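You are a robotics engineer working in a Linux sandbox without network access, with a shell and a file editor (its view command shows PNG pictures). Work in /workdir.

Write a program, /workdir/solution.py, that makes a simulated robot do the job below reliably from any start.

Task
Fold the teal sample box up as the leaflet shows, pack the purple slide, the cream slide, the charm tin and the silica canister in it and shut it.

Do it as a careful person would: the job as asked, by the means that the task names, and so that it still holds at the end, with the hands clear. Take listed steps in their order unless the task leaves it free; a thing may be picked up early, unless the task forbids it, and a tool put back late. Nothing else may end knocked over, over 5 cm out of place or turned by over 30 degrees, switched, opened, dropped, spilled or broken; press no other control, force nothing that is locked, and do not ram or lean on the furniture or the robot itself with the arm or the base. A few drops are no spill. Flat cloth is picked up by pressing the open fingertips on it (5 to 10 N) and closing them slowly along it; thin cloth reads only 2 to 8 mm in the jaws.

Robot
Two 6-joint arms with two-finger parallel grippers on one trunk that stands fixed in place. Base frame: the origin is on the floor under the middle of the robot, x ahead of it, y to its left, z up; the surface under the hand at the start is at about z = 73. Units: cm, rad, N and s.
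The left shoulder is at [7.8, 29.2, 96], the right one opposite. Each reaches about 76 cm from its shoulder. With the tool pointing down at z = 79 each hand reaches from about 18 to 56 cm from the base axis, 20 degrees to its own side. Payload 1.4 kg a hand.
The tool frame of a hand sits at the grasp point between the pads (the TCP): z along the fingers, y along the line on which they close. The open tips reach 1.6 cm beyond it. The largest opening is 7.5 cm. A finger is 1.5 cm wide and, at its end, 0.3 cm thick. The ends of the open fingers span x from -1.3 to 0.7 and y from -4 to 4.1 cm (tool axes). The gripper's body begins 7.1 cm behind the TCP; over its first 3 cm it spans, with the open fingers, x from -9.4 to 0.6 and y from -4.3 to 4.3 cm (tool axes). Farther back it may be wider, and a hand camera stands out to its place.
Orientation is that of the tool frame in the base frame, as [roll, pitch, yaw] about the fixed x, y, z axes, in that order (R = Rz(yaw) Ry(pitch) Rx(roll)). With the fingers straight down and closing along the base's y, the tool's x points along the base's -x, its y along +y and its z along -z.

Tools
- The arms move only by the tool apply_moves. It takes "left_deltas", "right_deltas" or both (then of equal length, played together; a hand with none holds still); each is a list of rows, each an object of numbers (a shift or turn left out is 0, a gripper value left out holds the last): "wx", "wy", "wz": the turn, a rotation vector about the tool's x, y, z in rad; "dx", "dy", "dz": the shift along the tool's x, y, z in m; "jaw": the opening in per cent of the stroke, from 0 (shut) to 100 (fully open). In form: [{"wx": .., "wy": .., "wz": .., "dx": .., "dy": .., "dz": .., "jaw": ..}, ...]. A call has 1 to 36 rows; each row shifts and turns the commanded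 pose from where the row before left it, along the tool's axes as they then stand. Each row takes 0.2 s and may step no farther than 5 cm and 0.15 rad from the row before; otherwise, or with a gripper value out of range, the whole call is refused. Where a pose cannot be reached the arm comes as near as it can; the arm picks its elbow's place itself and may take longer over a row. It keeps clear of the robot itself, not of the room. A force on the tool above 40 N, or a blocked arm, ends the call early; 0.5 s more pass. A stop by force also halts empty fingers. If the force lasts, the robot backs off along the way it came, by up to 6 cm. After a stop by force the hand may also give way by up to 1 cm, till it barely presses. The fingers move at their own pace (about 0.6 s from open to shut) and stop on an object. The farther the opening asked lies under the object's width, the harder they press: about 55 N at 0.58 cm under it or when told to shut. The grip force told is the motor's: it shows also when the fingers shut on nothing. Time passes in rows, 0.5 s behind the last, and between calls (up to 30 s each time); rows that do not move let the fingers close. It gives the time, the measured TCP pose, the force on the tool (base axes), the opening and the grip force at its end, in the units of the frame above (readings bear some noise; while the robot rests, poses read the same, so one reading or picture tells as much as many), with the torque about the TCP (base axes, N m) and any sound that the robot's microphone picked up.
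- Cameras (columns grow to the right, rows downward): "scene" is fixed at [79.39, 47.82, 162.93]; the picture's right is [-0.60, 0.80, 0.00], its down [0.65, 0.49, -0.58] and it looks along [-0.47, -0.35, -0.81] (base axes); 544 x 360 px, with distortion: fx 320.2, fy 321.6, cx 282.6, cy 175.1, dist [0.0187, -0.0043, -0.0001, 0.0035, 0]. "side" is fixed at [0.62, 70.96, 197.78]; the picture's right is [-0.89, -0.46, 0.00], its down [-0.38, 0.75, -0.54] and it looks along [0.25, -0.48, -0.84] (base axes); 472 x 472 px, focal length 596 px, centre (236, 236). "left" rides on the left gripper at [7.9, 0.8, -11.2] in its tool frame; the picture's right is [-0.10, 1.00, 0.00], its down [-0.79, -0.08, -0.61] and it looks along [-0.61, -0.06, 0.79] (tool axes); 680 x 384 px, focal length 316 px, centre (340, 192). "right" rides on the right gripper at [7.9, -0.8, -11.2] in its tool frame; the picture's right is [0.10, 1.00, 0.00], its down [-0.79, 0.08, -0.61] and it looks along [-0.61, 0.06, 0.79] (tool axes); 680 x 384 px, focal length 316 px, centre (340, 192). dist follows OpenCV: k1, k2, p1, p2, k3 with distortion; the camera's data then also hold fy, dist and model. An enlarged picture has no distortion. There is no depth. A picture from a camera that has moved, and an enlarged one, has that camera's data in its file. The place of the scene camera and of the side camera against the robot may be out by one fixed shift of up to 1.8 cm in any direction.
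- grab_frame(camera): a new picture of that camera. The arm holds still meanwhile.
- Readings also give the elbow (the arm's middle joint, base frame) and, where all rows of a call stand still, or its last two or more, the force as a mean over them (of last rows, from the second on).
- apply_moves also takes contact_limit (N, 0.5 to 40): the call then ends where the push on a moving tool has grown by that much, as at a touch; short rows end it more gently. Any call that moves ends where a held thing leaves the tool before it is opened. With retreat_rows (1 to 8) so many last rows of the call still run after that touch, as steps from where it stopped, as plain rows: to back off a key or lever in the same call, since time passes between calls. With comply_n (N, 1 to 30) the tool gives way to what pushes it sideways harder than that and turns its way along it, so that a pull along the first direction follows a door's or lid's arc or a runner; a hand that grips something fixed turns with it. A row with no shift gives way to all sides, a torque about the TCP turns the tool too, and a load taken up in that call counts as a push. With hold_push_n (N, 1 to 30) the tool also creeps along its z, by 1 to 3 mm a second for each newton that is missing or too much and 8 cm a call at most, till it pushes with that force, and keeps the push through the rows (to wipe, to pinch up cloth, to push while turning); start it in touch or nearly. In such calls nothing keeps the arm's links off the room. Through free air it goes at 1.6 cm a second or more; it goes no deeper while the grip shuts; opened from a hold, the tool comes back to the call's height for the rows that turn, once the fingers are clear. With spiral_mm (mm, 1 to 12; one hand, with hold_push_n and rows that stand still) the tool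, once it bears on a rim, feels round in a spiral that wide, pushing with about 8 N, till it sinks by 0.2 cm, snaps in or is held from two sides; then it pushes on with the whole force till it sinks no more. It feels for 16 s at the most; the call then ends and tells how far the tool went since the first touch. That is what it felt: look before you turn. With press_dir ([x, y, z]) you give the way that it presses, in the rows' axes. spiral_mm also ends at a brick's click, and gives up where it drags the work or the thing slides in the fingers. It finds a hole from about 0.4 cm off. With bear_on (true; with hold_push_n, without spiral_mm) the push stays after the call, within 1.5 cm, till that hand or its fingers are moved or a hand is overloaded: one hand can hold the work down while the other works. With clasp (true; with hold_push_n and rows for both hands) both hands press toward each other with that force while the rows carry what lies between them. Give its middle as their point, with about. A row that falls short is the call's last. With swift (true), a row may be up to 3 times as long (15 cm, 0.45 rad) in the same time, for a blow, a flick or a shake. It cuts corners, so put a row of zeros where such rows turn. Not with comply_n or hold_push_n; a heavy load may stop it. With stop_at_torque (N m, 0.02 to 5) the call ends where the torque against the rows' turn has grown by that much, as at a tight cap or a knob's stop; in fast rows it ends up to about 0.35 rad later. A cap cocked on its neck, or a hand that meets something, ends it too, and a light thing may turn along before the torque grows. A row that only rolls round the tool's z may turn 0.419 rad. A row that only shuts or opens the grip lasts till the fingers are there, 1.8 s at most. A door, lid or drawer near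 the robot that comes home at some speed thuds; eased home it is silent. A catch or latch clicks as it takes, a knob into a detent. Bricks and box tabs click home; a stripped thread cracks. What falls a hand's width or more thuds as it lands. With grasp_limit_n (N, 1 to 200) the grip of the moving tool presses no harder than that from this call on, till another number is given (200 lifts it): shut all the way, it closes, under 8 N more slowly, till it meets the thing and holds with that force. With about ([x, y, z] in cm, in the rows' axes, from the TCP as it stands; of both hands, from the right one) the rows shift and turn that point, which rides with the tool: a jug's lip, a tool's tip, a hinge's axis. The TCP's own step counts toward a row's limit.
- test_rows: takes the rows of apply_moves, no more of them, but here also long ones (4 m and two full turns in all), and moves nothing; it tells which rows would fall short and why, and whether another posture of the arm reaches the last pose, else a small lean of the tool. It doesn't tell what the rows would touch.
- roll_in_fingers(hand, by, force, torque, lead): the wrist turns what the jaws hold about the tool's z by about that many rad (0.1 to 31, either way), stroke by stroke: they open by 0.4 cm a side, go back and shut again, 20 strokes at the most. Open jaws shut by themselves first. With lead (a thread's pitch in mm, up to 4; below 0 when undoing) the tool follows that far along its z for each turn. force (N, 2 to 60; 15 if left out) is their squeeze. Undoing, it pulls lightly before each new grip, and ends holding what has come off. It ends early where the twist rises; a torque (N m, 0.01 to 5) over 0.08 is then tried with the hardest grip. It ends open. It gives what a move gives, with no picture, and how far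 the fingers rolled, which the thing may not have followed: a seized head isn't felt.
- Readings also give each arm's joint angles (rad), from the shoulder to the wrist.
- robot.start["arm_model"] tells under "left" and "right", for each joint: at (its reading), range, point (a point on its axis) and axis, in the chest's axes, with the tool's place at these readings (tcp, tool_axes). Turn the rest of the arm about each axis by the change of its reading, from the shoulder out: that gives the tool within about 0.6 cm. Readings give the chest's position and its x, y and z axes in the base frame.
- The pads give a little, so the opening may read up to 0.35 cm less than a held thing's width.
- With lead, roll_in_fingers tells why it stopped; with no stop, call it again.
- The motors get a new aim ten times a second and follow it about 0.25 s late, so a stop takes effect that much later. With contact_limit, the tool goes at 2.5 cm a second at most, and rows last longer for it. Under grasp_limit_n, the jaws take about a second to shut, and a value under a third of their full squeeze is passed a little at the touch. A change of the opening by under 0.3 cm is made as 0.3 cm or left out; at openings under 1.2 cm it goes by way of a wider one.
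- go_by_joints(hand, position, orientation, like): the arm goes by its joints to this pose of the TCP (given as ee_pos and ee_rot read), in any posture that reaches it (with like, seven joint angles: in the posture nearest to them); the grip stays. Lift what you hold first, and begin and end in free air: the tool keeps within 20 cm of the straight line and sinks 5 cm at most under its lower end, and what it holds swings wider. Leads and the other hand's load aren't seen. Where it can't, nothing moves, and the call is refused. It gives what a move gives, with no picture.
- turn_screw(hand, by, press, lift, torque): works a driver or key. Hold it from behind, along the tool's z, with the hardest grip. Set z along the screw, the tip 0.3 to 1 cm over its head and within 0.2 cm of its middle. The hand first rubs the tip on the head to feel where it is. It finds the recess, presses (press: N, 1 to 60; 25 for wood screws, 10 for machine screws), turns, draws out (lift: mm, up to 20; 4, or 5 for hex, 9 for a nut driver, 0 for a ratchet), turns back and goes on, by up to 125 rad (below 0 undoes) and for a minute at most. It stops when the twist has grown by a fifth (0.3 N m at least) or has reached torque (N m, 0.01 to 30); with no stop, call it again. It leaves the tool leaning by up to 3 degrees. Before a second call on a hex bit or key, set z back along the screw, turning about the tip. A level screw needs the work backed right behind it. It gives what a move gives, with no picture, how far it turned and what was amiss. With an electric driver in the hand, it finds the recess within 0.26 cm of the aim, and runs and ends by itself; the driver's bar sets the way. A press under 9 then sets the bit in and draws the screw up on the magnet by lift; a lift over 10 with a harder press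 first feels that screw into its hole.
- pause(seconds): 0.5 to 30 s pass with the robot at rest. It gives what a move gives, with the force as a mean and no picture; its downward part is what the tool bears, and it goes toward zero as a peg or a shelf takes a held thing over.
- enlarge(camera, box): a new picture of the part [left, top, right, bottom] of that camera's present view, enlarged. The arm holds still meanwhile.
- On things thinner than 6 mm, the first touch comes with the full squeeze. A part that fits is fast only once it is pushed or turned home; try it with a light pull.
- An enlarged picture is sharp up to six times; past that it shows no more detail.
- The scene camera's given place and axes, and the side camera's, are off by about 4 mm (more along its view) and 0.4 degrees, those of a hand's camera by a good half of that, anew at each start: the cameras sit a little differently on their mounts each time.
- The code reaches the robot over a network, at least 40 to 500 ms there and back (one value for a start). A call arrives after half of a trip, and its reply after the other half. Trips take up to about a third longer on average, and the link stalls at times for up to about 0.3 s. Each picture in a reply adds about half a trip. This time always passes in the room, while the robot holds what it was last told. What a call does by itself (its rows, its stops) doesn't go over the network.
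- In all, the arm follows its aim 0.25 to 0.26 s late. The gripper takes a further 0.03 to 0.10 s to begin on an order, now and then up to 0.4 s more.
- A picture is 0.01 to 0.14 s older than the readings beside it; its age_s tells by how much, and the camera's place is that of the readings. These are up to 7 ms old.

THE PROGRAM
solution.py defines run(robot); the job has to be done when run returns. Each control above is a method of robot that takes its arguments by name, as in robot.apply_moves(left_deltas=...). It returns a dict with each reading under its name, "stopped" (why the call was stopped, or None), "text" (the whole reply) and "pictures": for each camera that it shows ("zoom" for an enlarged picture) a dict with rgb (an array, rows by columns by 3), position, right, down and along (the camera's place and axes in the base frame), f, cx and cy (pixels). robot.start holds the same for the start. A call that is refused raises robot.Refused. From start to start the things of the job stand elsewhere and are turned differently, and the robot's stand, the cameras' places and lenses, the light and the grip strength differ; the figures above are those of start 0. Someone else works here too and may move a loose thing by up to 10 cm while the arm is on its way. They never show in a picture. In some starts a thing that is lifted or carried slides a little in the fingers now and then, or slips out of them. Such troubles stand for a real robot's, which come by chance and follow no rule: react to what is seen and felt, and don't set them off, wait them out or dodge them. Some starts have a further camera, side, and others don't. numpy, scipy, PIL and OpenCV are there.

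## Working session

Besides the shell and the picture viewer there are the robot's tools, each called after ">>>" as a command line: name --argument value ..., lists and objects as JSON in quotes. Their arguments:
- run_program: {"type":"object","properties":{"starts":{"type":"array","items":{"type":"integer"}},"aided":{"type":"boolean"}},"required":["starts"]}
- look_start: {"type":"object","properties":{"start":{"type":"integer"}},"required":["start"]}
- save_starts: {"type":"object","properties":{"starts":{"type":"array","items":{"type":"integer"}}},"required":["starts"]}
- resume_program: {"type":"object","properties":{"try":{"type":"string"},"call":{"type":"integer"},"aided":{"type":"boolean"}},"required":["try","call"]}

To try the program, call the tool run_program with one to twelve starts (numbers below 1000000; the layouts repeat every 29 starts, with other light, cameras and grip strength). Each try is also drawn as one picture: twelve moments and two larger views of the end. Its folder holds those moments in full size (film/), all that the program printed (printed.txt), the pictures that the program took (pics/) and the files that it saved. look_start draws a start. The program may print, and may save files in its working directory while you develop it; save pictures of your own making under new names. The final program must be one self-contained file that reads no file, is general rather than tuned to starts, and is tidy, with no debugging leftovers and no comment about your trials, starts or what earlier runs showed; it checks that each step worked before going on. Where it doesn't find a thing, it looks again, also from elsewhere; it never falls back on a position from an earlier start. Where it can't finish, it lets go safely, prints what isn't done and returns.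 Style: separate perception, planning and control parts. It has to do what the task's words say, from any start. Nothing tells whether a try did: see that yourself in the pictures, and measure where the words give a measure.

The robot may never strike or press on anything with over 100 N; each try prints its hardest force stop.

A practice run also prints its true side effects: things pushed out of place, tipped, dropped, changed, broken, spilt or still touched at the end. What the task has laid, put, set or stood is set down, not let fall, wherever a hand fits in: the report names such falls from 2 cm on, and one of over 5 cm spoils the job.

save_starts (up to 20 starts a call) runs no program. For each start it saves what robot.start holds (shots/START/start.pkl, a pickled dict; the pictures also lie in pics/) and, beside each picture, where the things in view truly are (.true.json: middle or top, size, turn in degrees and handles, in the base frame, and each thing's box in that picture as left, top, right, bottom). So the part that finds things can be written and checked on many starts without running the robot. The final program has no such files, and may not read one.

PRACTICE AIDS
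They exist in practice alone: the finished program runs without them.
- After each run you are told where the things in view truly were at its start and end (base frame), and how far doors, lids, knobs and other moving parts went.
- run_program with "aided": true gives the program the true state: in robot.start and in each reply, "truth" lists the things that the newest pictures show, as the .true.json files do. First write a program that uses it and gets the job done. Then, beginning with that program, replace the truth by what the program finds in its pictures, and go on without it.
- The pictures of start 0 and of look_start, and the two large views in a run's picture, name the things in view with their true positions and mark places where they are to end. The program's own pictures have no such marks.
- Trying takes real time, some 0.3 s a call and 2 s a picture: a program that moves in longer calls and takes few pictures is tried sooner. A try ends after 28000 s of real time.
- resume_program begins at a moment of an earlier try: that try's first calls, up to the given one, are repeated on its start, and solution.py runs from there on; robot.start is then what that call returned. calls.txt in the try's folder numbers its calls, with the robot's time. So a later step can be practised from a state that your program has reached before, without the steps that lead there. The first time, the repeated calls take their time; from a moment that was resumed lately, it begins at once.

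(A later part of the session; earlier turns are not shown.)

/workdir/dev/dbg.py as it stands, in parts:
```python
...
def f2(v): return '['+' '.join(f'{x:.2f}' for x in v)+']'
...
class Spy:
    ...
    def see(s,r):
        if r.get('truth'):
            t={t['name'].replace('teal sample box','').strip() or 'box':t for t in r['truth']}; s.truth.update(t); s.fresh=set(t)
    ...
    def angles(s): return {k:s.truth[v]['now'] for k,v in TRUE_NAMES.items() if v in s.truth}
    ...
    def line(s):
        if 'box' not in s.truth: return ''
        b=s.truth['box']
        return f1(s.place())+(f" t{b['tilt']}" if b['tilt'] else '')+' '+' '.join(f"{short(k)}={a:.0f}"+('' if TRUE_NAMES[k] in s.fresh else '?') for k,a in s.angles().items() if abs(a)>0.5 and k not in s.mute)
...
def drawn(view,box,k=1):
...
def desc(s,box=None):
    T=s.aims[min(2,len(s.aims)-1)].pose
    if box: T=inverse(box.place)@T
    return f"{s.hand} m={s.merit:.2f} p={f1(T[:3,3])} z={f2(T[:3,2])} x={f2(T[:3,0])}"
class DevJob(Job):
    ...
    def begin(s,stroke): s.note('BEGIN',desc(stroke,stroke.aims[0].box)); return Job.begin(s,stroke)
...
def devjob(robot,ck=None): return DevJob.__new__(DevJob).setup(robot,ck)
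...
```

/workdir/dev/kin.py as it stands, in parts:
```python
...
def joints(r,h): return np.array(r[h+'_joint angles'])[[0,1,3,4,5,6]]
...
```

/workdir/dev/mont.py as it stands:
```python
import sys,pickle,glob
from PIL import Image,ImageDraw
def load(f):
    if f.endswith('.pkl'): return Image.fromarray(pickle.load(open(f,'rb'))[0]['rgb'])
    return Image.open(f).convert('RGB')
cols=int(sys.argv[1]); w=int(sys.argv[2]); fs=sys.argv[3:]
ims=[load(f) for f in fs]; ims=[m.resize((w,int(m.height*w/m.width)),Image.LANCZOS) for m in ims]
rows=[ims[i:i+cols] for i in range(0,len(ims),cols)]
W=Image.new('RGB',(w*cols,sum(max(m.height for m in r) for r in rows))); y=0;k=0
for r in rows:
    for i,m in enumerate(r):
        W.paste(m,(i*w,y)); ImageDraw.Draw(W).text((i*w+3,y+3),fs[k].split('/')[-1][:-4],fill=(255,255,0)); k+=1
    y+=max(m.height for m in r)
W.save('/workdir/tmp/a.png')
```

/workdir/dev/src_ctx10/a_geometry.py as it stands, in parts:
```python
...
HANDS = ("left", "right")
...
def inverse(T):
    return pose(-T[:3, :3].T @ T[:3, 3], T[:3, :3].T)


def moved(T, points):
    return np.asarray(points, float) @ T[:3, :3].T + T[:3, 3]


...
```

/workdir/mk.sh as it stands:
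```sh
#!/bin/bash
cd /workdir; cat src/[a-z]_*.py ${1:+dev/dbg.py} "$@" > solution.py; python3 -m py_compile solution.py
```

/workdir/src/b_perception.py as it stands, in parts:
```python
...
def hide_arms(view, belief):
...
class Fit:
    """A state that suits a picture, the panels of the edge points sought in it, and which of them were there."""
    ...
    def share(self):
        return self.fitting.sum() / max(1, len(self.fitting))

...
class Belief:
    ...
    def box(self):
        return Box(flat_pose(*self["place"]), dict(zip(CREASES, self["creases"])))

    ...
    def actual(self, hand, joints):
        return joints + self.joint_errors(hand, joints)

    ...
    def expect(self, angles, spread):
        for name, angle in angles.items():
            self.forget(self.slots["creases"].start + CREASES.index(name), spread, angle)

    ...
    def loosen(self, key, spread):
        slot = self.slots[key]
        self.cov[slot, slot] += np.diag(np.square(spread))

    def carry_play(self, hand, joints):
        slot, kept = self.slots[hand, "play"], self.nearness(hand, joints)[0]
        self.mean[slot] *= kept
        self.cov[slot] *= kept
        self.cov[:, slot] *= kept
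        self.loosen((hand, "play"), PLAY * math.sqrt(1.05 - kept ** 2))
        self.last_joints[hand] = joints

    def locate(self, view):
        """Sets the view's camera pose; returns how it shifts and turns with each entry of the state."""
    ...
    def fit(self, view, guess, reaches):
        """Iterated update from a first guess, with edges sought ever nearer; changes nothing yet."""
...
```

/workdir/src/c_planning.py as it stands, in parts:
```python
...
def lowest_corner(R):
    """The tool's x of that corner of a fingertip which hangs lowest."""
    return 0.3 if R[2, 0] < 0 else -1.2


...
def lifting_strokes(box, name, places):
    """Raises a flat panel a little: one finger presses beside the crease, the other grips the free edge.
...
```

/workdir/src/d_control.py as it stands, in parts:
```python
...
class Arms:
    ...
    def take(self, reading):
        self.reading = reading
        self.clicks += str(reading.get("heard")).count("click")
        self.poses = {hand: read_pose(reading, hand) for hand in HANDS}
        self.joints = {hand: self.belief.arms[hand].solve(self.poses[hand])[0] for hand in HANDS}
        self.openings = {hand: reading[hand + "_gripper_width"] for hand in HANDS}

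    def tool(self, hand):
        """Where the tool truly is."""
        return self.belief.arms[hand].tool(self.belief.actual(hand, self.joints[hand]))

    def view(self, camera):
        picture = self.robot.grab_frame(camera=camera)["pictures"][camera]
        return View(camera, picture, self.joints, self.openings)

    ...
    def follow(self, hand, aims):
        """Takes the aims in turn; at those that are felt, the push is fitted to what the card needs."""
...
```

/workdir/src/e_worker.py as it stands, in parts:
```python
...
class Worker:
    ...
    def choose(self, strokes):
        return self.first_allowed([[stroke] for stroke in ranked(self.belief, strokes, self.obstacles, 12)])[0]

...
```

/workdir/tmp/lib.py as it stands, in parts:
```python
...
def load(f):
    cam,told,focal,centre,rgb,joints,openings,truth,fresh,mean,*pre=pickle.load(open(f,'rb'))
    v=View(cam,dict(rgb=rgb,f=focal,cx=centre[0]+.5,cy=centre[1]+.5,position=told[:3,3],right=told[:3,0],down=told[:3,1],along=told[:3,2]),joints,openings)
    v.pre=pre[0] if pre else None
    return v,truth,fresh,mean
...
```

```bash
cd /workdir && python3 dev/lifts.py 095 094; python3 dev/ev.py 95_1 0 400 s+ s- | tr '|' '\n' | cut -c1-170 | tail -120
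```

```text
095_start0 48 side+ r [0.9 22.2 2.0] z=[0.17 0.03 -0.98] 0(w0.0) 0(w0.0) 0(w0.0)
095_start0 157 side+ l [13.5 -4.8 2.1] z=[-0.03 -0.47 -0.88] 28(w5.46) 10(w7.5) 42(w5.49) 16(w7.47)
095_start1 64 side+ r [0.9 22.3 2.0] z=[0.17 0.05 -0.98] 0(w0.0) 0(w0.0) 0(w0.0)
095_start1 146 side- l [-13.5 -3.3 1.7] z=[0.03 0.00 -1.00] 0(w1.21) 0(w7.51) 0(w2.75) 0(w7.51) 0(w7.51)
095_start1 185 side- l [-13.5 -3.3 1.7] z=[0.03 -0.00 -1.00] 0(w0.54) 0(w7.49) 0(w2.86) 0(w7.45) 0(w7.45)
095_start1 198 side- l [-13.5 -3.3 1.7] z=[0.03 -0.00 -1.00] 0(w0.0) 0(w7.49) 0(w4.0) 0(w7.51) 0(w7.51)
095_start1 211 side- l [-13.5 -5.0 1.7] z=[0.03 0.47 -0.88] 24(w6.71) 6(w7.45) 8(w3.1) 8(w7.51) 8(w7.51)
095_start3 63 side- r [-0.8 -16.6 2.0] z=[-0.16 0.07 -0.98] 0(w0.0) 0(w0.0) 0(w7.48)
095_start3 125 side+ r [13.5 -3.3 1.7] z=[-0.03 0.00 -1.00] 25(w6.56) 6(w7.45) 8(w0.08) 8(w0.08) 8(w0.08)
095_start3 142 side+ r [13.5 -3.3 1.7] z=[-0.03 0.00 -1.00] 31(w6.1) 10(w7.48) 43(w5.4) 16(w7.51)
095_start9 81 side+ r [-0.1 22.9 2.0] z=[-0.02 0.17 -0.98] 0(w0.0) 0(w0.0) 0(w0.0)
095_start9 152 side- l [-13.5 -5.0 1.7] z=[0.03 0.47 -0.88] 7!(w6.17) 7(w3.76) 7(w2.26) 7(w3.45) 7(w3.46)
095_start9 166 side- l [-13.5 -5.0 1.7] z=[0.03 0.47 -0.88] 11!(w6.46) 11(w3.74) 11(w1.92) 11(w3.1) 11(w3.12)
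095_start9 294 inner l [1.6 -16.9 1.8] z=[-0.26 0.02 -0.97] 26(w6.9) 0(w7.18) 1(w3.89) 1(w7.21)
095_start9 307 inner l [1.6 -16.9 1.7] z=[-0.26 0.03 -0.97] 26(w6.54) 2(w7.25) 37(w5.94) 5(w7.25)
095_start9 318 inner l [1.6 -16.8 1.8] z=[-0.26 -0.00 -0.97] 30(w6.48) 7(w7.18) 42(w5.82) 7(w7.21)
095_start9 397 wing+ r [12.6 22.2 1.8] z=[-0.03 0.00 -1.00] 24(w5.29) 6(w6.6) 39(w4.75) 15(w6.55)
095_start9 431 wing- r [-12.6 21.1 1.8] z=[0.03 -0.26 -0.97] 27(w6.08) 8(w6.57) 19!(w4.67) 19(w2.23) 19(w0.0)
095_start9 495 flap r [1.2 30.2 1.9] z=[-0.00 -0.03 -1.00] 26(w5.59) 7(w6.58) 40(w4.68) 17(w6.58)
094_start2 93 side+ l [13.5 -6.2 1.7] z=[-0.03 -0.00 -1.00] 6(w5.22) 6(w7.45) 4(w1.13) 4(w7.51)
094_start2 163 side- l [-13.5 -5.5 1.7] z=[0.03 0.47 -0.88] 26(w6.79) 7(w7.49) 14!(w4.81) 13(w1.51) 13(w0.02)
094_start2 294 inner l [2.1 -16.9 1.8] z=[-0.26 0.02 -0.97] 25(w6.32) 0(w7.22) 36(w5.9) 3(w7.22)
094_start2 306 inner l [2.1 -16.8 1.9] z=[-0.26 -0.00 -0.97] 29(w6.5) 5(w7.18) 42(w5.6) 7(w7.2)
094_start2 373 wing+ r [12.6 22.2 1.8] z=[-0.03 0.01 -1.00] 24(w5.02) 6(w6.61) 7(w0.02) 7(w6.62)
094_start2 385 wing+ r [12.6 22.2 1.8] z=[-0.03 0.01 -1.00] 32(w5.42) 11(w6.61) 43(w4.72) 17(w6.61)
094_start2 418 wing- r [-12.6 23.2 1.8] z=[0.03 0.01 -1.00] 27(w5.9) 8(w6.59) 38(w4.54) 15(w6.62)
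094_start2 451 flap r [1.2 30.2 1.9] z=[0.00 -0.03 -1.00] 26(w5.71) 7(w6.61) 8(w2.02) 8(w6.55)
 35 SIGHT purple slide [36.3 36.7 -79.0] [39.0 35.6 75.2 -84.0 0.0] 
 35 CARRY purple slide [36.3 36.7 -79.0] False 
 38 LOOK left 0.71 n57 err[-1.5 1.5 2.3] 
 38 SIGHT purple slide [35.9 36.8 -80.5] [39.0 35.6 75.2 -84.0 0.0] 
 38 GRASP left m=0.00 p=[34.3 36.6 74.7] z=[0.00 0.00 -1.00] x=[-0.99 -0.16 0.00] 
 41 HELD True 3.22 
 46 SIGHT purple slide [36.3 44.9 -89.5] [39.4 43.7 75.2 -93.0 0.0] 
 50 SIGHT charm tin [32.4 -31.0 0.0] [31.9 -32.4 74.1 32.0 0.0] 
 53 SIGHT charm tin [32.4 -31.0 0.0] [31.9 -32.4 74.1 32.0 0.0] 
 53 CARRY charm tin [32.4 -31.0 0.0] False 
 56 SIGHT charm tin [32.5 -30.9 -0.0] [31.9 -32.4 74.1 32.0 0.0] 
 56 GRASP right m=-0.05 p=[32.5 -31.4 74.7] z=[0.00 0.00 -1.00] x=[0.00 -1.00 0.00] 
 59 HELD True 3.38 
 64 SIGHT charm tin [32.9 -36.2 0.0] [32.2 -37.6 74.1 32.0 0.0] 
 64 CK 1 
 64 STEP the side walls 
 64 TRY the side+ wall does not stand ('side+',) 1 
 64 TRY the side+ cannot be raised ('side+',) 1 
 64 TRY the box cannot be slid into reach () 1 
 66 BEGIN left m=0.00 p=[0.9 -16.7 2.0] z=[0.17 0.05 -0.98] x=[0.94 0.28 0.17] 
 68 BEGIN right m=0.00 p=[0.9 22.3 2.0] z=[0.17 0.05 -0.98] x=[0.94 0.28 0.17] 
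 71 l [41.4 5.3 171.0] 0 0 
 76 TRY the box cannot be slid into reach () 2 
 78 BEGIN left m=0.00 p=[0.9 -16.9 2.0] z=[0.17 0.02 -0.98] x=[0.98 0.10 0.17] 
 80 BEGIN right m=0.00 p=[0.9 22.1 2.0] z=[0.17 0.02 -0.98] x=[0.98 0.10 0.17] 
 83 l [41.9 5.3 173.0] 0 0 
 88 BEGIN right m=-0.01 p=[13.5 5.7 1.7] z=[-0.03 -0.00 -1.00] x=[0.00 1.00 -0.00] 
 92 r [41.6 5.3 173.0] 25 0 
 93 r  6 0 
 94 r [41.6 5.4 173.0] 9 0 
 95 r [41.8 5.3 174.0] 9 0 
 101 BEGIN left m=0.00 p=[-4.0 -10.3 2.1] z=[-0.01 0.26 -0.97] x=[-0.06 0.96 0.26] 
 104 l [41.7 5.3 174.0] 9 0 
 104 BEGIN right m=-0.08 p=[12.9 5.7 3.0] z=[-0.34 -0.00 -0.94] x=[-0.00 1.00 0.00] 
 105 r [41.8 5.3 174.0] 9 0 
 107 r [42.1 5.0 175.0] 35 0 P1.4 L1.90 
 108 r [42.2 5.0 175.0] 69 0 P3.8 L0.04 
 109 r  84 0 P3.9 L-0.06 
 110 r  100 0 P3.8 L-0.16 
 111 r  116 0 P3.6 L-0.12 
 112 r  132 0 P3.4 L-0.04 P3.3 L-0.02 
 114 r  128 0 
 115 r  85 0 
 120 TRY the side+ wall does not stand ('side+',) 2 
 122 BEGIN right m=0.00 p=[-0.0 11.5 1.8] z=[0.02 -0.50 -0.87] x=[-0.03 0.87 -0.50] 
 125 BEGIN left m=0.00 p=[8.3 -5.7 7.6] z=[-0.34 -0.00 -0.94] x=[-0.00 -1.00 0.00] 
 127 LOOK left 0.67 n74 err[-1.6 2.0 3.3] 
 128 l  86 0 P0.1 L0.09 
 129 l  90 0 P0.3 L0.18 
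 130 l  95 0 P0.6 L0.16 
 131 l  102 0 P0.9 L0.05 
 132 l  108 0 P1.1 L0.05 
 133 l  113 0 P1.3 L0.14 
 134 l  120 0 P1.7 L0.06 
 135 l  127 0 P1.9 L0.13 
 136 l  135 0 P2.4 L0.02 
 137 l  140 0 P2.6 L0.15 P3.1 L0.19 
 139 l  87 0 
 146 TRY the side- wall does not stand ('side-',) 1 
 146 TRY the side- cannot be raised ('side-',) 1 
 147 BEGIN left m=-0.06 p=[-13.5 -3.3 1.7] z=[0.03 0.00 -1.00] x=[0.00 1.00 0.00] 
 151 l [42.4 5.1 175.0] 87 0 
 152 l [42.0 5.1 176.0] 87 0 
 153 l [42.5 5.2 175.0] 86 0 
 158 LOOK right 0.90 n146 err[-1.7 2.0 3.2] s-10/0 
 160 BEGIN right m=0.00 p=[-0.3 11.5 1.8] z=[0.26 -0.42 -0.87] x=[-0.46 0.74 -0.50] 
 163 r [42.5 5.3 175.0] 86 0 
 163 BEGIN left m=-1.97 p=[-12.5 -4.6 1.8] z=[0.00 0.26 -0.97] x=[-0.00 -0.97 -0.26] 
 165 LOOK left -1.00 n0 err[-1.7 2.0 3.0] P1.4 L-0.46 P0.8 L-0.58 P0.6 L-0.65 P0.3 L-0.50 P0.3 L-0.58 P0.3 L-0.52 P0.3 L-0.57 
 181 LOOK left -1.00 n0 err[-1.7 2.0 3.0] s-87/0 fe--14/1 be--14/0 
 185 LOOK right 0.94 n66 err[-1.4 2.0 3.4] be--14/0 
 185 TRY the side- wall does not stand ('side-',) 2 
 185 TRY the side- cannot be raised ('side-',) 1 
 187 BEGIN left m=-0.15 p=[-13.5 -3.3 1.7] z=[0.03 -0.00 -1.00] x=[0.00 1.00 -0.00] 
 189 LOOK left 1.00 n73 err[-1.0 1.9 3.2] be--14/0 
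 191 l [42.8 5.3 175.0] 86 0 
 192 l [42.2 5.4 176.0] 86 0 
 193 l [42.8 5.5 175.0] 86 0 
 194 l [42.7 5.5 175.0] 86 0 
 198 LOOK right 0.89 n153 err[-1.6 2.0 3.2] s-8/0 be--14/0 
 198 TRY the side- cannot be raised ('side-',) 2 
 200 BEGIN left m=-0.14 p=[-13.5 -3.3 1.7] z=[0.03 -0.00 -1.00] x=[-0.00 1.00 -0.00] 
 202 LOOK left 0.82 n60 err[-1.2 1.9 2.7] s-8/0 be--14/0 
 203 l [42.8 5.5 175.0] 86 0 
 204 l [43.1 5.7 175.0] 86 0 
 205 l [42.4 5.6 176.0] 86 0 
 206 l [42.8 5.7 176.0] 86 0 
 211 LOOK right 0.93 n160 err[-1.3 1.8 2.0] s-8/0 be--9/0 
 211 TRY the side- cannot be raised ('side-',) 3 
 213 BEGIN left m=-0.34 p=[-13.5 -5.0 1.7] z=[0.03 0.47 -0.88] x=[0.02 -0.88 -0.47] 
 215 LOOK left 0.92 n156 err[-1.2 1.8 2.3] s-8/0 be--9/0 
 217 l [42.8 5.8 176.0] 86 24 
 218 l  86 6 
 219 l [42.9 5.9 176.0] 86 8 
 220 l [42.8 5.9 176.0] 86 8 
 224 LOOK right 0.97 n168 err[-1.2 1.7 2.4] be--9/0 
 226 BEGIN right m=0.00 p=[-0.3 5.5 1.8] z=[0.26 -0.43 -0.87] x=[-0.45 0.74 -0.50] 
 228 LOOK right 0.99 n155 err[-1.3 1.7 2.4] be--9/0 
 229 BEGIN left m=-2.60 p=[-12.5 -4.3 2.2] z=[0.00 0.50 -0.87] x=[-0.00 0.87 0.50] 
 231 LOOK left 0.98 n50 err[-1.3 1.7 2.5] be--9/0 P1.4 L-0.31 P0.9 L-0.44 P0.8 L-0.50 P0.3 L-0.31 P0.3 L-0.49 P0.3 L-0.57 P0.3 L-0.58 
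 246 LOOK left -1.00 n0 err[-1.3 1.7 2.5] s-87/8 fe--14/1 be--14/0 
 250 LOOK right 0.65 n49 err[-1.8 1.7 4.4] s-87/8 fe--14/1 be--14/0 
 254 LOOK left 0.91 n139 err[-1.5 1.6 2.6] s-18/8 be--14/0 
 254 TRY the side- wall does not stand ('side-',) 3 
 256 BEGIN right m=0.00 p=[-0.3 11.5 1.8] z=[0.26 -0.43 -0.87] x=[-0.45 0.74 -0.50] 
 258 LOOK right 0.96 n164 err[-1.6 1.8 2.7] s-12/8 be--14/0 
 259 BEGIN left m=-2.08 p=[-12.3 -4.6 2.3] z=[0.00 0.26 -0.97] x=[-0.00 -0.97 -0.26] 
 261 LOOK left -1.00 n0 err[-1.6 1.8 2.7] s-12/8 be--14/0 
 262 l  86 5 P1.4 L-0.48 P0.9 L-0.50 P0.8 L-0.66 P0.3 L-0.47 P0.3 L-0.55 P0.3 L-0.64 P0.3 L-0.67 
 278 LOOK left -1.00 n0 err[-1.6 1.8 2.7] s-87/5 fe--14/1 be--14/0 
 282 LOOK right -1.00 n0 err[-1.6 1.8 2.7] s-87/5 fe--14/1 be--14/0 
 286 LOOK left 0.88 n130 err[-1.9 1.7 2.6] s-17/5 be--14/0 
 286 TRY the side- wall does not stand ('side-',) 4 
 288 BEGIN right m=0.00 p=[-0.3 11.5 1.8] z=[0.26 -0.43 -0.87] x=[-0.45 0.74 -0.50] 
 290 LOOK right 0.86 n145 err[-1.7 1.8 2.6] s-17/5 be--14/0 
 291 BEGIN left m=-1.85 p=[-12.4 -4.6 2.2] z=[-0.00 0.26 -0.97] x=[0.00 -0.97 -0.26] 
 293 LOOK left 0.83 n121 err[-1.2 1.7 2.7] s-15/5 be--14/0 P1.4 L-0.70 P0.6 L-0.59 P0.6 L-0.83 P0.3 L-0.56 P0.3 L-0.66 P0.3 L-0.58 P0.3 L-0.61 
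 309 LOOK left -1.00 n0 err[-1.2 1.7 2.7] s-87/5 fe--14/1 be--14/0 
 313 LOOK right -1.00 n0 err[-1.2 1.7 2.7] s-87/5 fe--14/1 be--14/0 
 317 LOOK left 0.85 n135 err[-1.7 1.7 2.6] s-17/5 be--14/0
```

```bash
cd /workdir && awk '$1+0>=185 && $1+0<=220 {p=1} $1+0>220 {p=0} p' runs/095_start1/log.txt | sed -E "s/\['(left|right)_deltas'.*\] None \[\]//; s/ s\+=.*//" | cut -c1-150 | head -80; python3 dev/mont.py 2 680 runs/095_start1/v189_left.jpg runs/095_start1/v198_right.jpg runs/095_start1/v215_left.jpg runs/095_start1/v231_left.jpg
```

```text
185 LOOK right 0.94 n66 err[-1.4 2.0 3.4] be--14/0
185 ## TRY the side- wall does not stand ('side-',) 2
185 ## TRY the side- cannot be raised ('side-',) 1
186 apply_moves  [42.5 5.3 175.0]
      l gap 0.4 1d F[1.3 0.1 0.3] w7.51 | r gap 0.3 0d F[2.2 -0.1 0.8] w7.51
187 test []
187 ## BEGIN left m=-0.15 p=[-13.5 -3.3 1.7] z=[0.03 -0.00 -1.00] x=[0.00 1.00 -0.00]
188 apply_moves  [42.5 5.3 175.0]
      l gap 0.1 1d F[0.1 -0.1 0.4] w7.51 | r gap 0.3 0d F[0.9 0.1 0.5] w7.51
189 LOOK left 1.00 n73 err[-1.0 1.9 3.2] be--14/0
190 apply_moves  [42.5 5.3 175.0]
      l gap 11.3 12d F[0.3 0.0 23.9] w7.45 | r gap 0.3 0d F[2.1 0.8 0.5] w7.51
191 apply_moves  [42.8 5.3 175.0]
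      l gap 12.7 19d F[-0.6 0.5 22.5] w0.54 | r gap 0.3 0d F[1.3 0.0 0.3] w7.51
192 apply_moves  [42.2 5.4 176.0]
      l gap 7.8 9d F[-4.6 1.5 16.0] w7.49 | r gap 0.3 0d F[1.3 0.0 0.6] w7.51
193 apply_moves  [42.8 5.5 175.0]
      l gap 10.5 16d F[-1.1 0.5 17.8] w2.86 | r gap 0.3 0d F[0.8 -0.1 0.4] w7.51
194 apply_moves  [42.7 5.5 175.0]
      l gap 0.4 0d F[3.1 -1.2 -0.2] w7.45 | r gap 0.3 0d F[0.8 0.5 0.2] w7.51
195 apply_moves  [42.7 5.5 175.0]
      l gap 0.4 1d F[0.9 -0.3 0.5] w7.45 | r gap 0.3 0d F[0.9 -0.0 0.1] w7.51
196 test []
197 apply_moves  [42.7 5.5 175.0]
      l gap 0.5 1d F[0.8 -0.1 0.4] w7.45 | r gap 0.3 1d F[-0.9 -0.6 -0.1] w7.51
198 LOOK right 0.89 n153 err[-1.6 2.0 3.2] s-8/0 be--14/0
198 ## TRY the side- cannot be raised ('side-',) 2
199 apply_moves  [42.7 5.5 175.0]
      l gap 0.5 1d F[0.8 -0.1 0.5] w7.45 | r gap 0.2 0d F[2.2 -0.2 0.8] w7.51
200 test []
200 ## BEGIN left m=-0.14 p=[-13.5 -3.3 1.7] z=[0.03 -0.00 -1.00] x=[-0.00 1.00 -0.00]
201 apply_moves  [42.7 5.5 175.0]
      l gap 0.3 1d F[2.8 -1.2 0.8] w7.45 | r gap 0.2 0d F[1.4 -0.1 0.2] w7.51
202 LOOK left 0.82 n60 err[-1.2 1.9 2.7] s-8/0 be--14/0
203 apply_moves  [42.8 5.5 175.0]
      l gap 11.1 11d F[0.9 -0.7 24.1] w7.4 | r gap 0.2 0d F[1.6 -0.4 0.6] w7.51
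204 apply_moves  [43.1 5.7 175.0]
      l gap 12.5 18d F[0.0 0.1 22.3] w0.0 | r gap 0.2 0d F[1.1 0.1 0.3] w7.51
205 apply_moves  [42.4 5.6 176.0]
      l gap 7.8 9d F[6.6 -1.0 15.3] w7.49 | r gap 0.2 0d F[0.8 -0.5 0.1] w7.51
206 apply_moves  [42.8 5.7 176.0]
      l gap 10.9 17d F[-0.5 0.1 18.2] w4.0 | r gap 0.2 0d F[0.8 -0.4 0.4] w7.51
207 apply_moves  [42.8 5.7 176.0]
      l gap 0.2 0d F[-8.7 2.3 0.6] w7.51 | r gap 0.2 0d F[0.8 0.1 0.8] w7.51
208 apply_moves  [42.8 5.7 176.0]
      l gap 0.4 1d F[1.8 -0.1 0.3] w7.51 | r gap 0.2 0d F[1.0 -0.3 0.1] w7.51
209 test []
210 apply_moves  [42.8 5.7 176.0]
      l gap 0.4 1d F[1.0 -0.2 0.4] w7.51 | r gap 0.3 1d F[-0.8 -0.2 -0.0] w7.51
211 LOOK right 0.93 n160 err[-1.3 1.8 2.0] s-8/0 be--9/0
211 ## TRY the side- cannot be raised ('side-',) 3
212 apply_moves  [42.8 5.7 176.0]
      l gap 0.4 1d F[0.6 -0.1 0.4] w7.51 | r gap 0.1 1d F[2.2 -0.6 0.7] w7.51
213 test []
213 ## BEGIN left m=-0.34 p=[-13.5 -5.0 1.7] z=[0.03 0.47 -0.88] x=[0.02 -0.88 -0.47]
214 apply_moves  [42.8 5.7 176.0]
      l gap 0.2 0d F[-2.8 0.3 0.2] w7.51 | r gap 0.1 1d F[1.1 0.1 0.5] w7.51
215 LOOK left 0.92 n156 err[-1.2 1.8 2.3] s-8/0 be--9/0
216 apply_moves  [42.8 5.7 176.0]
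      l gap 11.9 14d F[-2.7 -0.4 22.8] w7.51 | r gap 0.1 1d F[0.5 -0.2 0.8] w7.51
217 apply_moves  [42.8 5.8 176.0]
      l gap 15.2 24d F[3.6 -1.4 23.2] w6.71 | r gap 0.1 1d F[0.8 -0.2 0.2] w7.51
218 apply_moves  [42.8 5.8 176.0]
      l gap 8.0 9d F[-5.6 1.2 16.4] w7.45 | r gap 0.1 0d F[-0.2 -0.9 0.4] w7.51
219 apply_moves  [42.9 5.9 176.0]
      l gap 10.8 17d F[-1.2 -0.2 17.9] w3.1 | r gap 0.1 0d F[0.4 0.1 0.1] w7.51
220 apply_moves  [42.8 5.9 176.0]
      l gap 0.3 1d F[-8.7 2.2 0.3] w7.51 | r gap 0.1 0d F[0.5 0.2 0.3] w7.51
```

View /workdir/tmp/a.png

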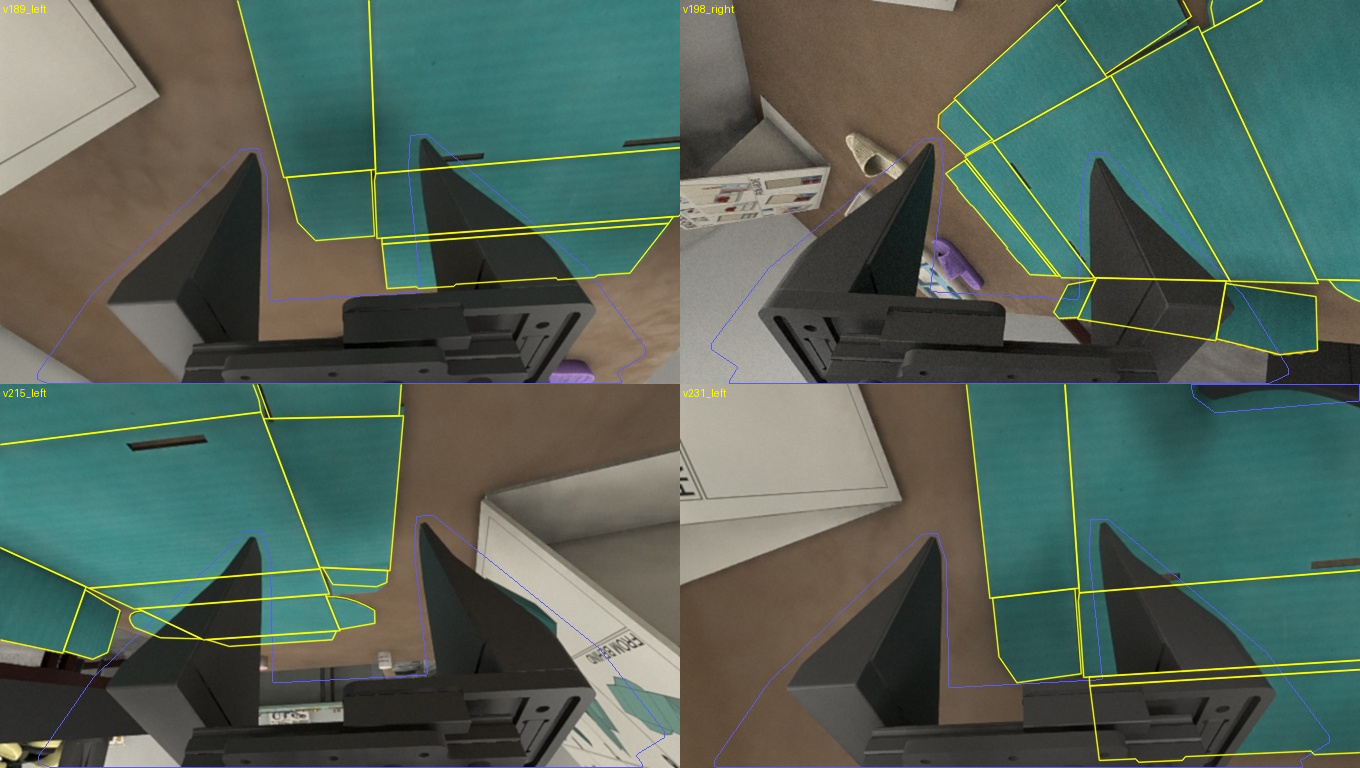

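```bash
cd /workdir && cat >> dev/dbg.py <<'EOF'
def midjob(robot,run,ck,vw,n):
    """resume in the middle of a step: table and samples from a checkpoint, belief from before a look, arms at rest"""
    j=devjob(robot,f'/workdir/runs/{run}/ck_{ck}.pkl'); v=pickle.load(open(f'/workdir/runs/{run}/{vw}.vw','rb'))
    j.belief.mean,j.belief.cov,j.belief.last_joints=v[-1]; j.spy.truth=v[7]|{}; j.spy.see(robot.start); j.spy.n=n
    j.arms.take(robot.start); j.arms.commands=dict(j.arms.poses); j.arms.told_openings=dict(j.arms.openings); j.arms.grips=dict.fromkeys(HANDS,0)
    return j
def measured(j,hand,tag=''):
    """fingertips in the box's frame as a picture shows them, with the joints free"""
    b=copy.deepcopy(j.belief); v=j.arms.view(hand); b.expect(j.spy.angles(),1); b.carry_play(hand,v.joints[hand]); b.loosen((hand,'play'),np.radians([1]*6))
    b.locate(v); hide_arms(v,b); fit=max((b.fit(v,b.mean,(30,20,12,8,8,5,3)[k:]) for k in(0,2,3)),key=Fit.score); b.mean=fit.mean; b.locate(v)
    cv2.imwrite(f'm{j.spy.n:03d}.jpg',drawn(v,b.box)[...,::-1]); w=j.arms.openings[hand]
    def tips(bb):
        M=inverse(bb.box.place)@bb.arms[hand].tool(bb.actual(hand,v.joints[hand])); return ' '.join(f2(moved(M,(lowest_corner(M[:3,:3]),sg*w/2,1.6))) for sg in(1,-1))
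    print(tag,j.spy.n,f'{fit.share():.2f}','seen',tips(b),'read',tips(j.belief),'w',w,flush=True)
EOF
cat > dev/x8.py <<'EOF'
def run(robot):
    j=midjob(robot,'095_start1',1,'v189_left',186); j.belief.expect(j.spy.angles(),1)
    st=j.choose(lifting_strokes(j.box,'side-',(-4.5,0,4.5))); print(desc(st,j.box)); aims=j.begin(st); h=st.hand
    for i in range(5):
        j.arms.follow(h,[replace(aims[i],wait=max(2,aims[i].wait))]); measured(j,h,f'{i}')
    print(j.spy.line())
EOF
./mk.sh dev/x8.py
```

```text
(no output)
```

>>> resume_program --try "095_start1" --call 186 --aided true

```text
start 1: the program ran to its end; ended at 511 s after 13 calls; force stops 0; side effects: sample box is still touched; sample box left side is still touched; picture: runs/096_start1/film.png
truly, at the start (base frame, cm): teal sample box middle [41.2, 4.8, 73.1], turned 161.0 degrees; purple slide middle [39.0, 35.6, 75.2], turned -84.0 degrees; teal sample box inside top [41.1, 4.6, 73.3], turned 161.0 degrees; cream slide middle [63.1, 36.7, 75.2], turned -53.0 degrees; charm tin middle [31.9, -32.4, 74.1], turned 32.0 degrees; silica canister middle [56.2, -42.4, 74.5], turned -149.0 degrees; teal sample box lid middle [34.3, -14.8, 73.1], turned to -0.0 degrees (shut 90.0, open 0.0); teal sample box right lid wing middle [22.5, -11.0, 73.1], turned to 0.0 degrees (shut 90.0, open 0.0); teal sample box right front ear middle [31.7, 18.9, 73.1], turned to -0.0 degrees (shut 90.0, open 0.0); teal sample box back wall middle [37.7, -5.3, 73.1], turned to -0.0 degrees (shut 90.0, open 0.0); teal sample box right side middle [28.3, 9.3, 73.1], turned to 0.0 degrees (shut 90.0, open 0.0); teal sample box lid flap middle [31.1, -23.9, 73.1], turned to -0.0 degrees (shut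 90.0, open 0.0); teal sample box right back ear middle [24.9, -0.4, 73.1], turned to 0.0 degrees (shut 90.0, open 0.0); teal sample box front wall middle [44.7, 14.8, 73.1], turned to -0.0 degrees (shut 90.0, open 0.0); teal sample box left lid wing middle [45.9, -19.3, 73.1], turned to 0.0 degrees (shut 90.0, open 0.0); teal sample box wall top middle [45.8, 17.9, 73.1], turned to -0.0 degrees (shut 90.0, open 0.0)
truly, at the end (base frame, cm): teal sample box middle [42.5, 5.3, 73.1], turned 175.0 degrees; purple slide middle [39.4, 43.7, 75.2], turned -93.0 degrees; teal sample box inside top [42.4, 5.1, 73.3], turned 175.0 degrees; cream slide middle [63.1, 36.7, 75.2], turned -53.0 degrees; charm tin middle [32.2, -37.6, 74.1], turned 32.0 degrees; silica canister middle [56.2, -42.4, 74.5], turned -149.0 degrees; teal sample box left side middle [56.0, 4.1, 73.2], turned to 0.3 degrees (shut 90.0, open 0.0); teal sample box left front ear middle [56.9, 14.4, 73.2], turned to 1.1 degrees (shut 90.0, open 0.0); teal sample box left back ear middle [55.2, -6.1, 73.2], turned to 0.3 degrees (shut 90.0, open 0.0); teal sample box front wall middle [43.3, 15.9, 73.2], turned to 0.0 degrees (shut 90.0, open 0.0); teal sample box wall top middle [43.6, 19.1, 73.2], turned to 0.3 degrees (shut 90.0, open 0.0); teal sample box inner wall middle [43.9, 22.4, 73.2], turned to 0.0 degrees (shut 90.0, open 0.0); teal sample box back wall middle [41.6, -5.3, 73.1], turned to 0.0 degrees (shut 90.0, open 0.0); teal sample box right side middle [31.7, 6.1, 76.1], turned to 86.4 degrees (shut 90.0, open 0.0); teal sample box left lid wing middle [53.1, -16.8, 73.2], turned to 0.2 degrees (shut 90.0, open 0.0); teal sample box right front ear middle [31.9, 16.4, 76.1], turned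 to -12.5 degrees (shut 90.0, open 0.0)
truly, parts that move: teal sample box lid turns from 90 (shut) to 0 (open) degrees: -0 at the start, -0.1 to 0.1 on the way, -0 at the end; teal sample box right lid wing turns from 90 (shut) to 0 (open) degrees: 0 at the start, 0 to 0.2 on the way, 0.2 at the end; teal sample box right front ear turns from 90 (shut) to 0 (open) degrees: -0 at the start, -12.6 to 1.1 on the way, -12.5 at the end; teal sample box back wall turns from 90 (shut) to 0 (open) degrees: -0 at the start, -1.6 to 0.2 on the way, 0 at the end; teal sample box right side turns from 90 (shut) to 0 (open) degrees: 0 at the start, 0 to 140.3 on the way, 86.4 at the end; teal sample box lid flap turns from 90 (shut) to 0 (open) degrees: -0 at the start, -0 to 0.1 on the way, 0.1 at the end; teal sample box right back ear turns from 90 (shut) to 0 (open) degrees: 0 at the start, -12.7 to 0.1 on the way, -12.6 at the end; teal sample box front wall turns from 90 (shut) to 0 (open) degrees: -0 at the start, -0 to 3.3 on the way, 0 at the end
left m=-0.15 p=[-13.5 -3.3 1.7] z=[0.03 -0.00 -1.00] x=[0.00 1.00 -0.00]
0 191 1.00 seen [-9.60 -3.44 4.24] [-17.11 -3.48 4.30] read [-9.64 -3.33 4.34] [-17.15 -3.36 4.40] w 7.51
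1 193 0.96 seen [-9.49 -3.48 0.29] [-16.99 -3.50 0.05] read [-9.81 -3.31 0.42] [-17.32 -3.34 0.24] w 7.51
2 195 0.78 seen [-9.50 -3.84 -0.17] [-16.98 -3.91 -0.48] read [-9.70 -3.29 -0.24] [-17.19 -3.34 -0.49] w 7.49
3 197 0.84 seen [-9.54 -3.94 -0.30] [-17.02 -4.04 -0.63] read [-9.66 -3.27 -0.74] [-17.15 -3.33 -1.03] w 7.49
4 199 0.91 seen [-9.43 -3.55 -0.03] [-16.78 -3.64 -0.29] read [-9.24 -3.31 -0.83] [-16.59 -3.37 -1.16] w 7.36
[42.5 5.3 175.0] s+=86 fe+=-12 fe-=1 be+=-13?
```

```bash
cd /workdir && python3 dev/ev.py 95_3 60 400 | cut -c1-190 | grep -v "LOOK\|SIGHT" | tail -62; cat tmp/q13.py; sed -n 1,40p tmp/lib.py
```

```text
63 CK 1
63 STEP the side walls
63 TRY the side- wall does not stand ('side-',) 1
63 TRY the side- cannot be raised ('side-',) 1
63 TRY the box cannot be slid into reach () 1
65 BEGIN left m=0.00 p=[-0.7 21.5 2.0] z=[-0.14 -0.10 -0.98] x=[-0.80 -0.57 0.17]
67 BEGIN right m=0.00 p=[-0.8 -16.6 2.0] z=[-0.16 0.07 -0.98] x=[-0.89 0.41 0.17]
75 TRY the box cannot be slid into reach () 2
77 BEGIN left m=0.00 p=[-0.9 22.1 2.0] z=[-0.17 0.02 -0.98] x=[-0.98 0.13 0.17]
79 BEGIN right m=0.00 p=[-0.9 -16.9 2.0] z=[-0.17 0.02 -0.98] x=[-0.98 0.13 0.17]
89 BEGIN left m=-0.76 p=[-13.5 5.7 1.7] z=[0.03 0.00 -1.00] x=[0.00 1.00 0.00]
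106 BEGIN right m=-0.06 p=[-4.3 -17.4 1.8] z=[0.28 0.41 -0.87] x=[-0.48 -0.72 -0.50]
109 BEGIN left m=-0.26 p=[-12.6 0.1 2.6] z=[0.17 -0.26 -0.95] x=[0.04 0.97 -0.25]
125 TRY the side+ wall does not stand ('side+',) 1
125 TRY the side+ cannot be raised ('side+',) 1
126 BEGIN right m=-0.07 p=[13.5 -3.3 1.7] z=[-0.03 0.00 -1.00] x=[0.00 1.00 0.00]
133 stopped in row 23 (right hand): the force on the tool passed its limit at 40 N (the readings are from after the stop); the commanded pose is now the m 
133 STOPPED stopped in row 23 (right hand): the force on the tool passed its limit at 40 N (the readings are from after the stop); the commanded pose is now the measur
142 TRY the side+ cannot be raised ('side+',) 2
143 BEGIN right m=-0.28 p=[13.5 -3.3 1.7] z=[-0.03 0.00 -1.00] x=[0.00 1.00 0.00]
156 BEGIN left m=0.00 p=[0.3 5.5 1.8] z=[-0.27 -0.42 -0.87] x=[0.46 0.73 -0.50]
159 BEGIN right m=-1.60 p=[12.6 -4.3 3.1] z=[-0.15 0.50 -0.85] x=[0.09 0.87 0.49]
176 CK 2
176 STEP the ears
176 TRY the front ear+ does not stay in ('front ear+', 'side+') 1
179 BEGIN left m=0.00 p=[3.9 5.0 1.9] z=[0.26 -0.01 -0.97] x=[-0.97 0.04 -0.26]
182 BEGIN right m=-0.34 p=[13.4 -12.3 2.8] z=[0.21 0.57 -0.79] x=[-0.72 0.64 0.28]
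199 TRY the back ear+ does not stay in ('back ear+', 'side+') 1
202 BEGIN right m=0.00 p=[-0.1 -4.9 1.9] z=[0.22 -0.14 -0.97] x=[-0.81 0.52 -0.26]
205 BEGIN left m=-0.35 p=[13.5 12.2 2.8] z=[0.21 -0.57 -0.79] x=[-0.72 -0.64 0.28]
222 TRY the front ear- does not stay in ('front ear-', 'side-') 1
225 test [('right hand would fall short', "row 15 (row 15: the arm would meet the robot's body; short by 0.4 cm and 0.0 rad; another posture of the ar
226 BEGIN left m=0.00 p=[3.7 -4.5 1.8] z=[0.23 -0.44 -0.87] x=[-0.40 0.77 -0.50]
229 BEGIN right m=-1.37 p=[-13.9 -11.9 2.9] z=[0.08 0.45 -0.89] x=[-0.23 0.87 0.43]
245 TRY the back ear- does not stay in ('back ear-', 'side-') 1
248 BEGIN right m=-0.00 p=[-0.3 -5.5 1.8] z=[0.27 0.42 -0.87] x=[-0.47 -0.73 -0.50]
251 BEGIN left m=-1.81 p=[-18.1 10.7 2.6] z=[0.08 -0.31 -0.95] x=[-0.89 -0.45 0.07]
254 None "left hand out of reach, approached as far as the arm can: row 4 (row 4: the arm
254 STOPPED out of reach
272 TRY the back ear- does not stay in ('back ear-', 'side-') 2
exec(open('/workdir/tmp/lib.py').read())
j=offjob('runs/094_start2/ck_4.pkl')
for wings in (0,94):
  box=j.box.folded({'flap':10,'wing+':wings,'wing-':wings})
  for spots in ([(x,y) for x in(-7,-4,0,4,7) for y in(16,18)],[(x,y) for x in(-7,-4,0,4,7) for y in(15,)],[(x,y) for x in(-7,-4,0,4,7) for y in(12,)]):
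    P=list(itertools.islice(best_pairs(j.belief,sweeping_strokes(box,'flap',(-6,-3,0,3,6),104,1.4),lambda h:holding_strokes(box,h,spots),j.obstacles),40))
    print(wings,spots[0],len(P),*[f"\n   {desc(a,box)} | {desc(b,box)} room {arm_room(j.belief,a,replace(b,joints=b.joints[-1:])):.1f}" for a,b in P[:2]])
import sys,glob,pickle,time
exec(''.join(open(f).read() for f in sorted(glob.glob('/workdir/src/[a-z]_*.py'))+['/workdir/dev/dbg.py']))
def start(s): return pickle.load(open(f'/workdir/shots/{s}/start.pkl','rb'))
sys.path.insert(0,'/workdir/tmp'); from lay import truth as true_things
def load(f):
    cam,told,focal,centre,rgb,joints,openings,truth,fresh,mean,*pre=pickle.load(open(f,'rb'))
    v=View(cam,dict(rgb=rgb,f=focal,cx=centre[0]+.5,cy=centre[1]+.5,position=told[:3,3],right=told[:3,0],down=told[:3,1],along=told[:3,2]),joints,openings)
    v.pre=pre[0] if pre else None
    return v,truth,fresh,mean
def views(folder,own=True):
    """views located with the belief at the time (own) or after the survey"""
    ck=pickle.load(open(folder+'/ck_survey.pkl','rb')); b=Belief(start(0)); b.arms={h:Kinematics(ck['start'],h) for h in HANDS}; out=[]
    for f in sorted(glob.glob(folder+'/v*.vw')):
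        v,t,fr,mean=load(f); v.n=int(f.split('/v')[-1][:3]); b.mean=(mean if own or v.n>ck['n'] else ck['mean']).copy(); b.last_joints=dict(v.joints); b.locate(v); hide_arms(v,b); v.truth=t; v.box=b.box; v.survey=v.n<=ck['n']; out.append(v)
    return out
def grid(ims,cols,out='/workdir/tmp/a.png'):
    ims=list(ims)
    while len(ims)%cols: ims.append(0*ims[0])
    cv2.imwrite(out,np.vstack([np.hstack(ims[i:i+cols]) for i in range(0,len(ims),cols)])[...,::-1])
def replay(f):
    """belief before this view, and the view"""
    import os
    j=offjob(sorted(glob.glob(os.path.dirname(f)+'/ck_*.pkl') or ['/workdir/runs/084_start4/ck_0.pkl'])[0]); v,t,fr,mean=load(f); b=j.belief
    if v.pre: b.mean,b.cov,b.last_joints=v.pre
    else: b.mean=mean
    v.truth=t; v.true={k:t[n]['now'] for k,n in TRUE_NAMES.items() if n in t}; return b,v
def marked(v,box,k=2,reach=3):
    im=cv2.resize(v.rgb,None,fx=k,fy=k,interpolation=cv2.INTER_CUBIC); e=outline(v,box); o,f=edge_offsets(v,e,reach)
    for p,oo,ff in zip(v.pixels(e.points),o,f): cv2.circle(im,tuple(int(t) for t in (p+.5)*k),2,(0,255,0) if ff and abs(oo)<1.6 else (255,255,0) if ff else (255,0,0),-1)
    return im
```

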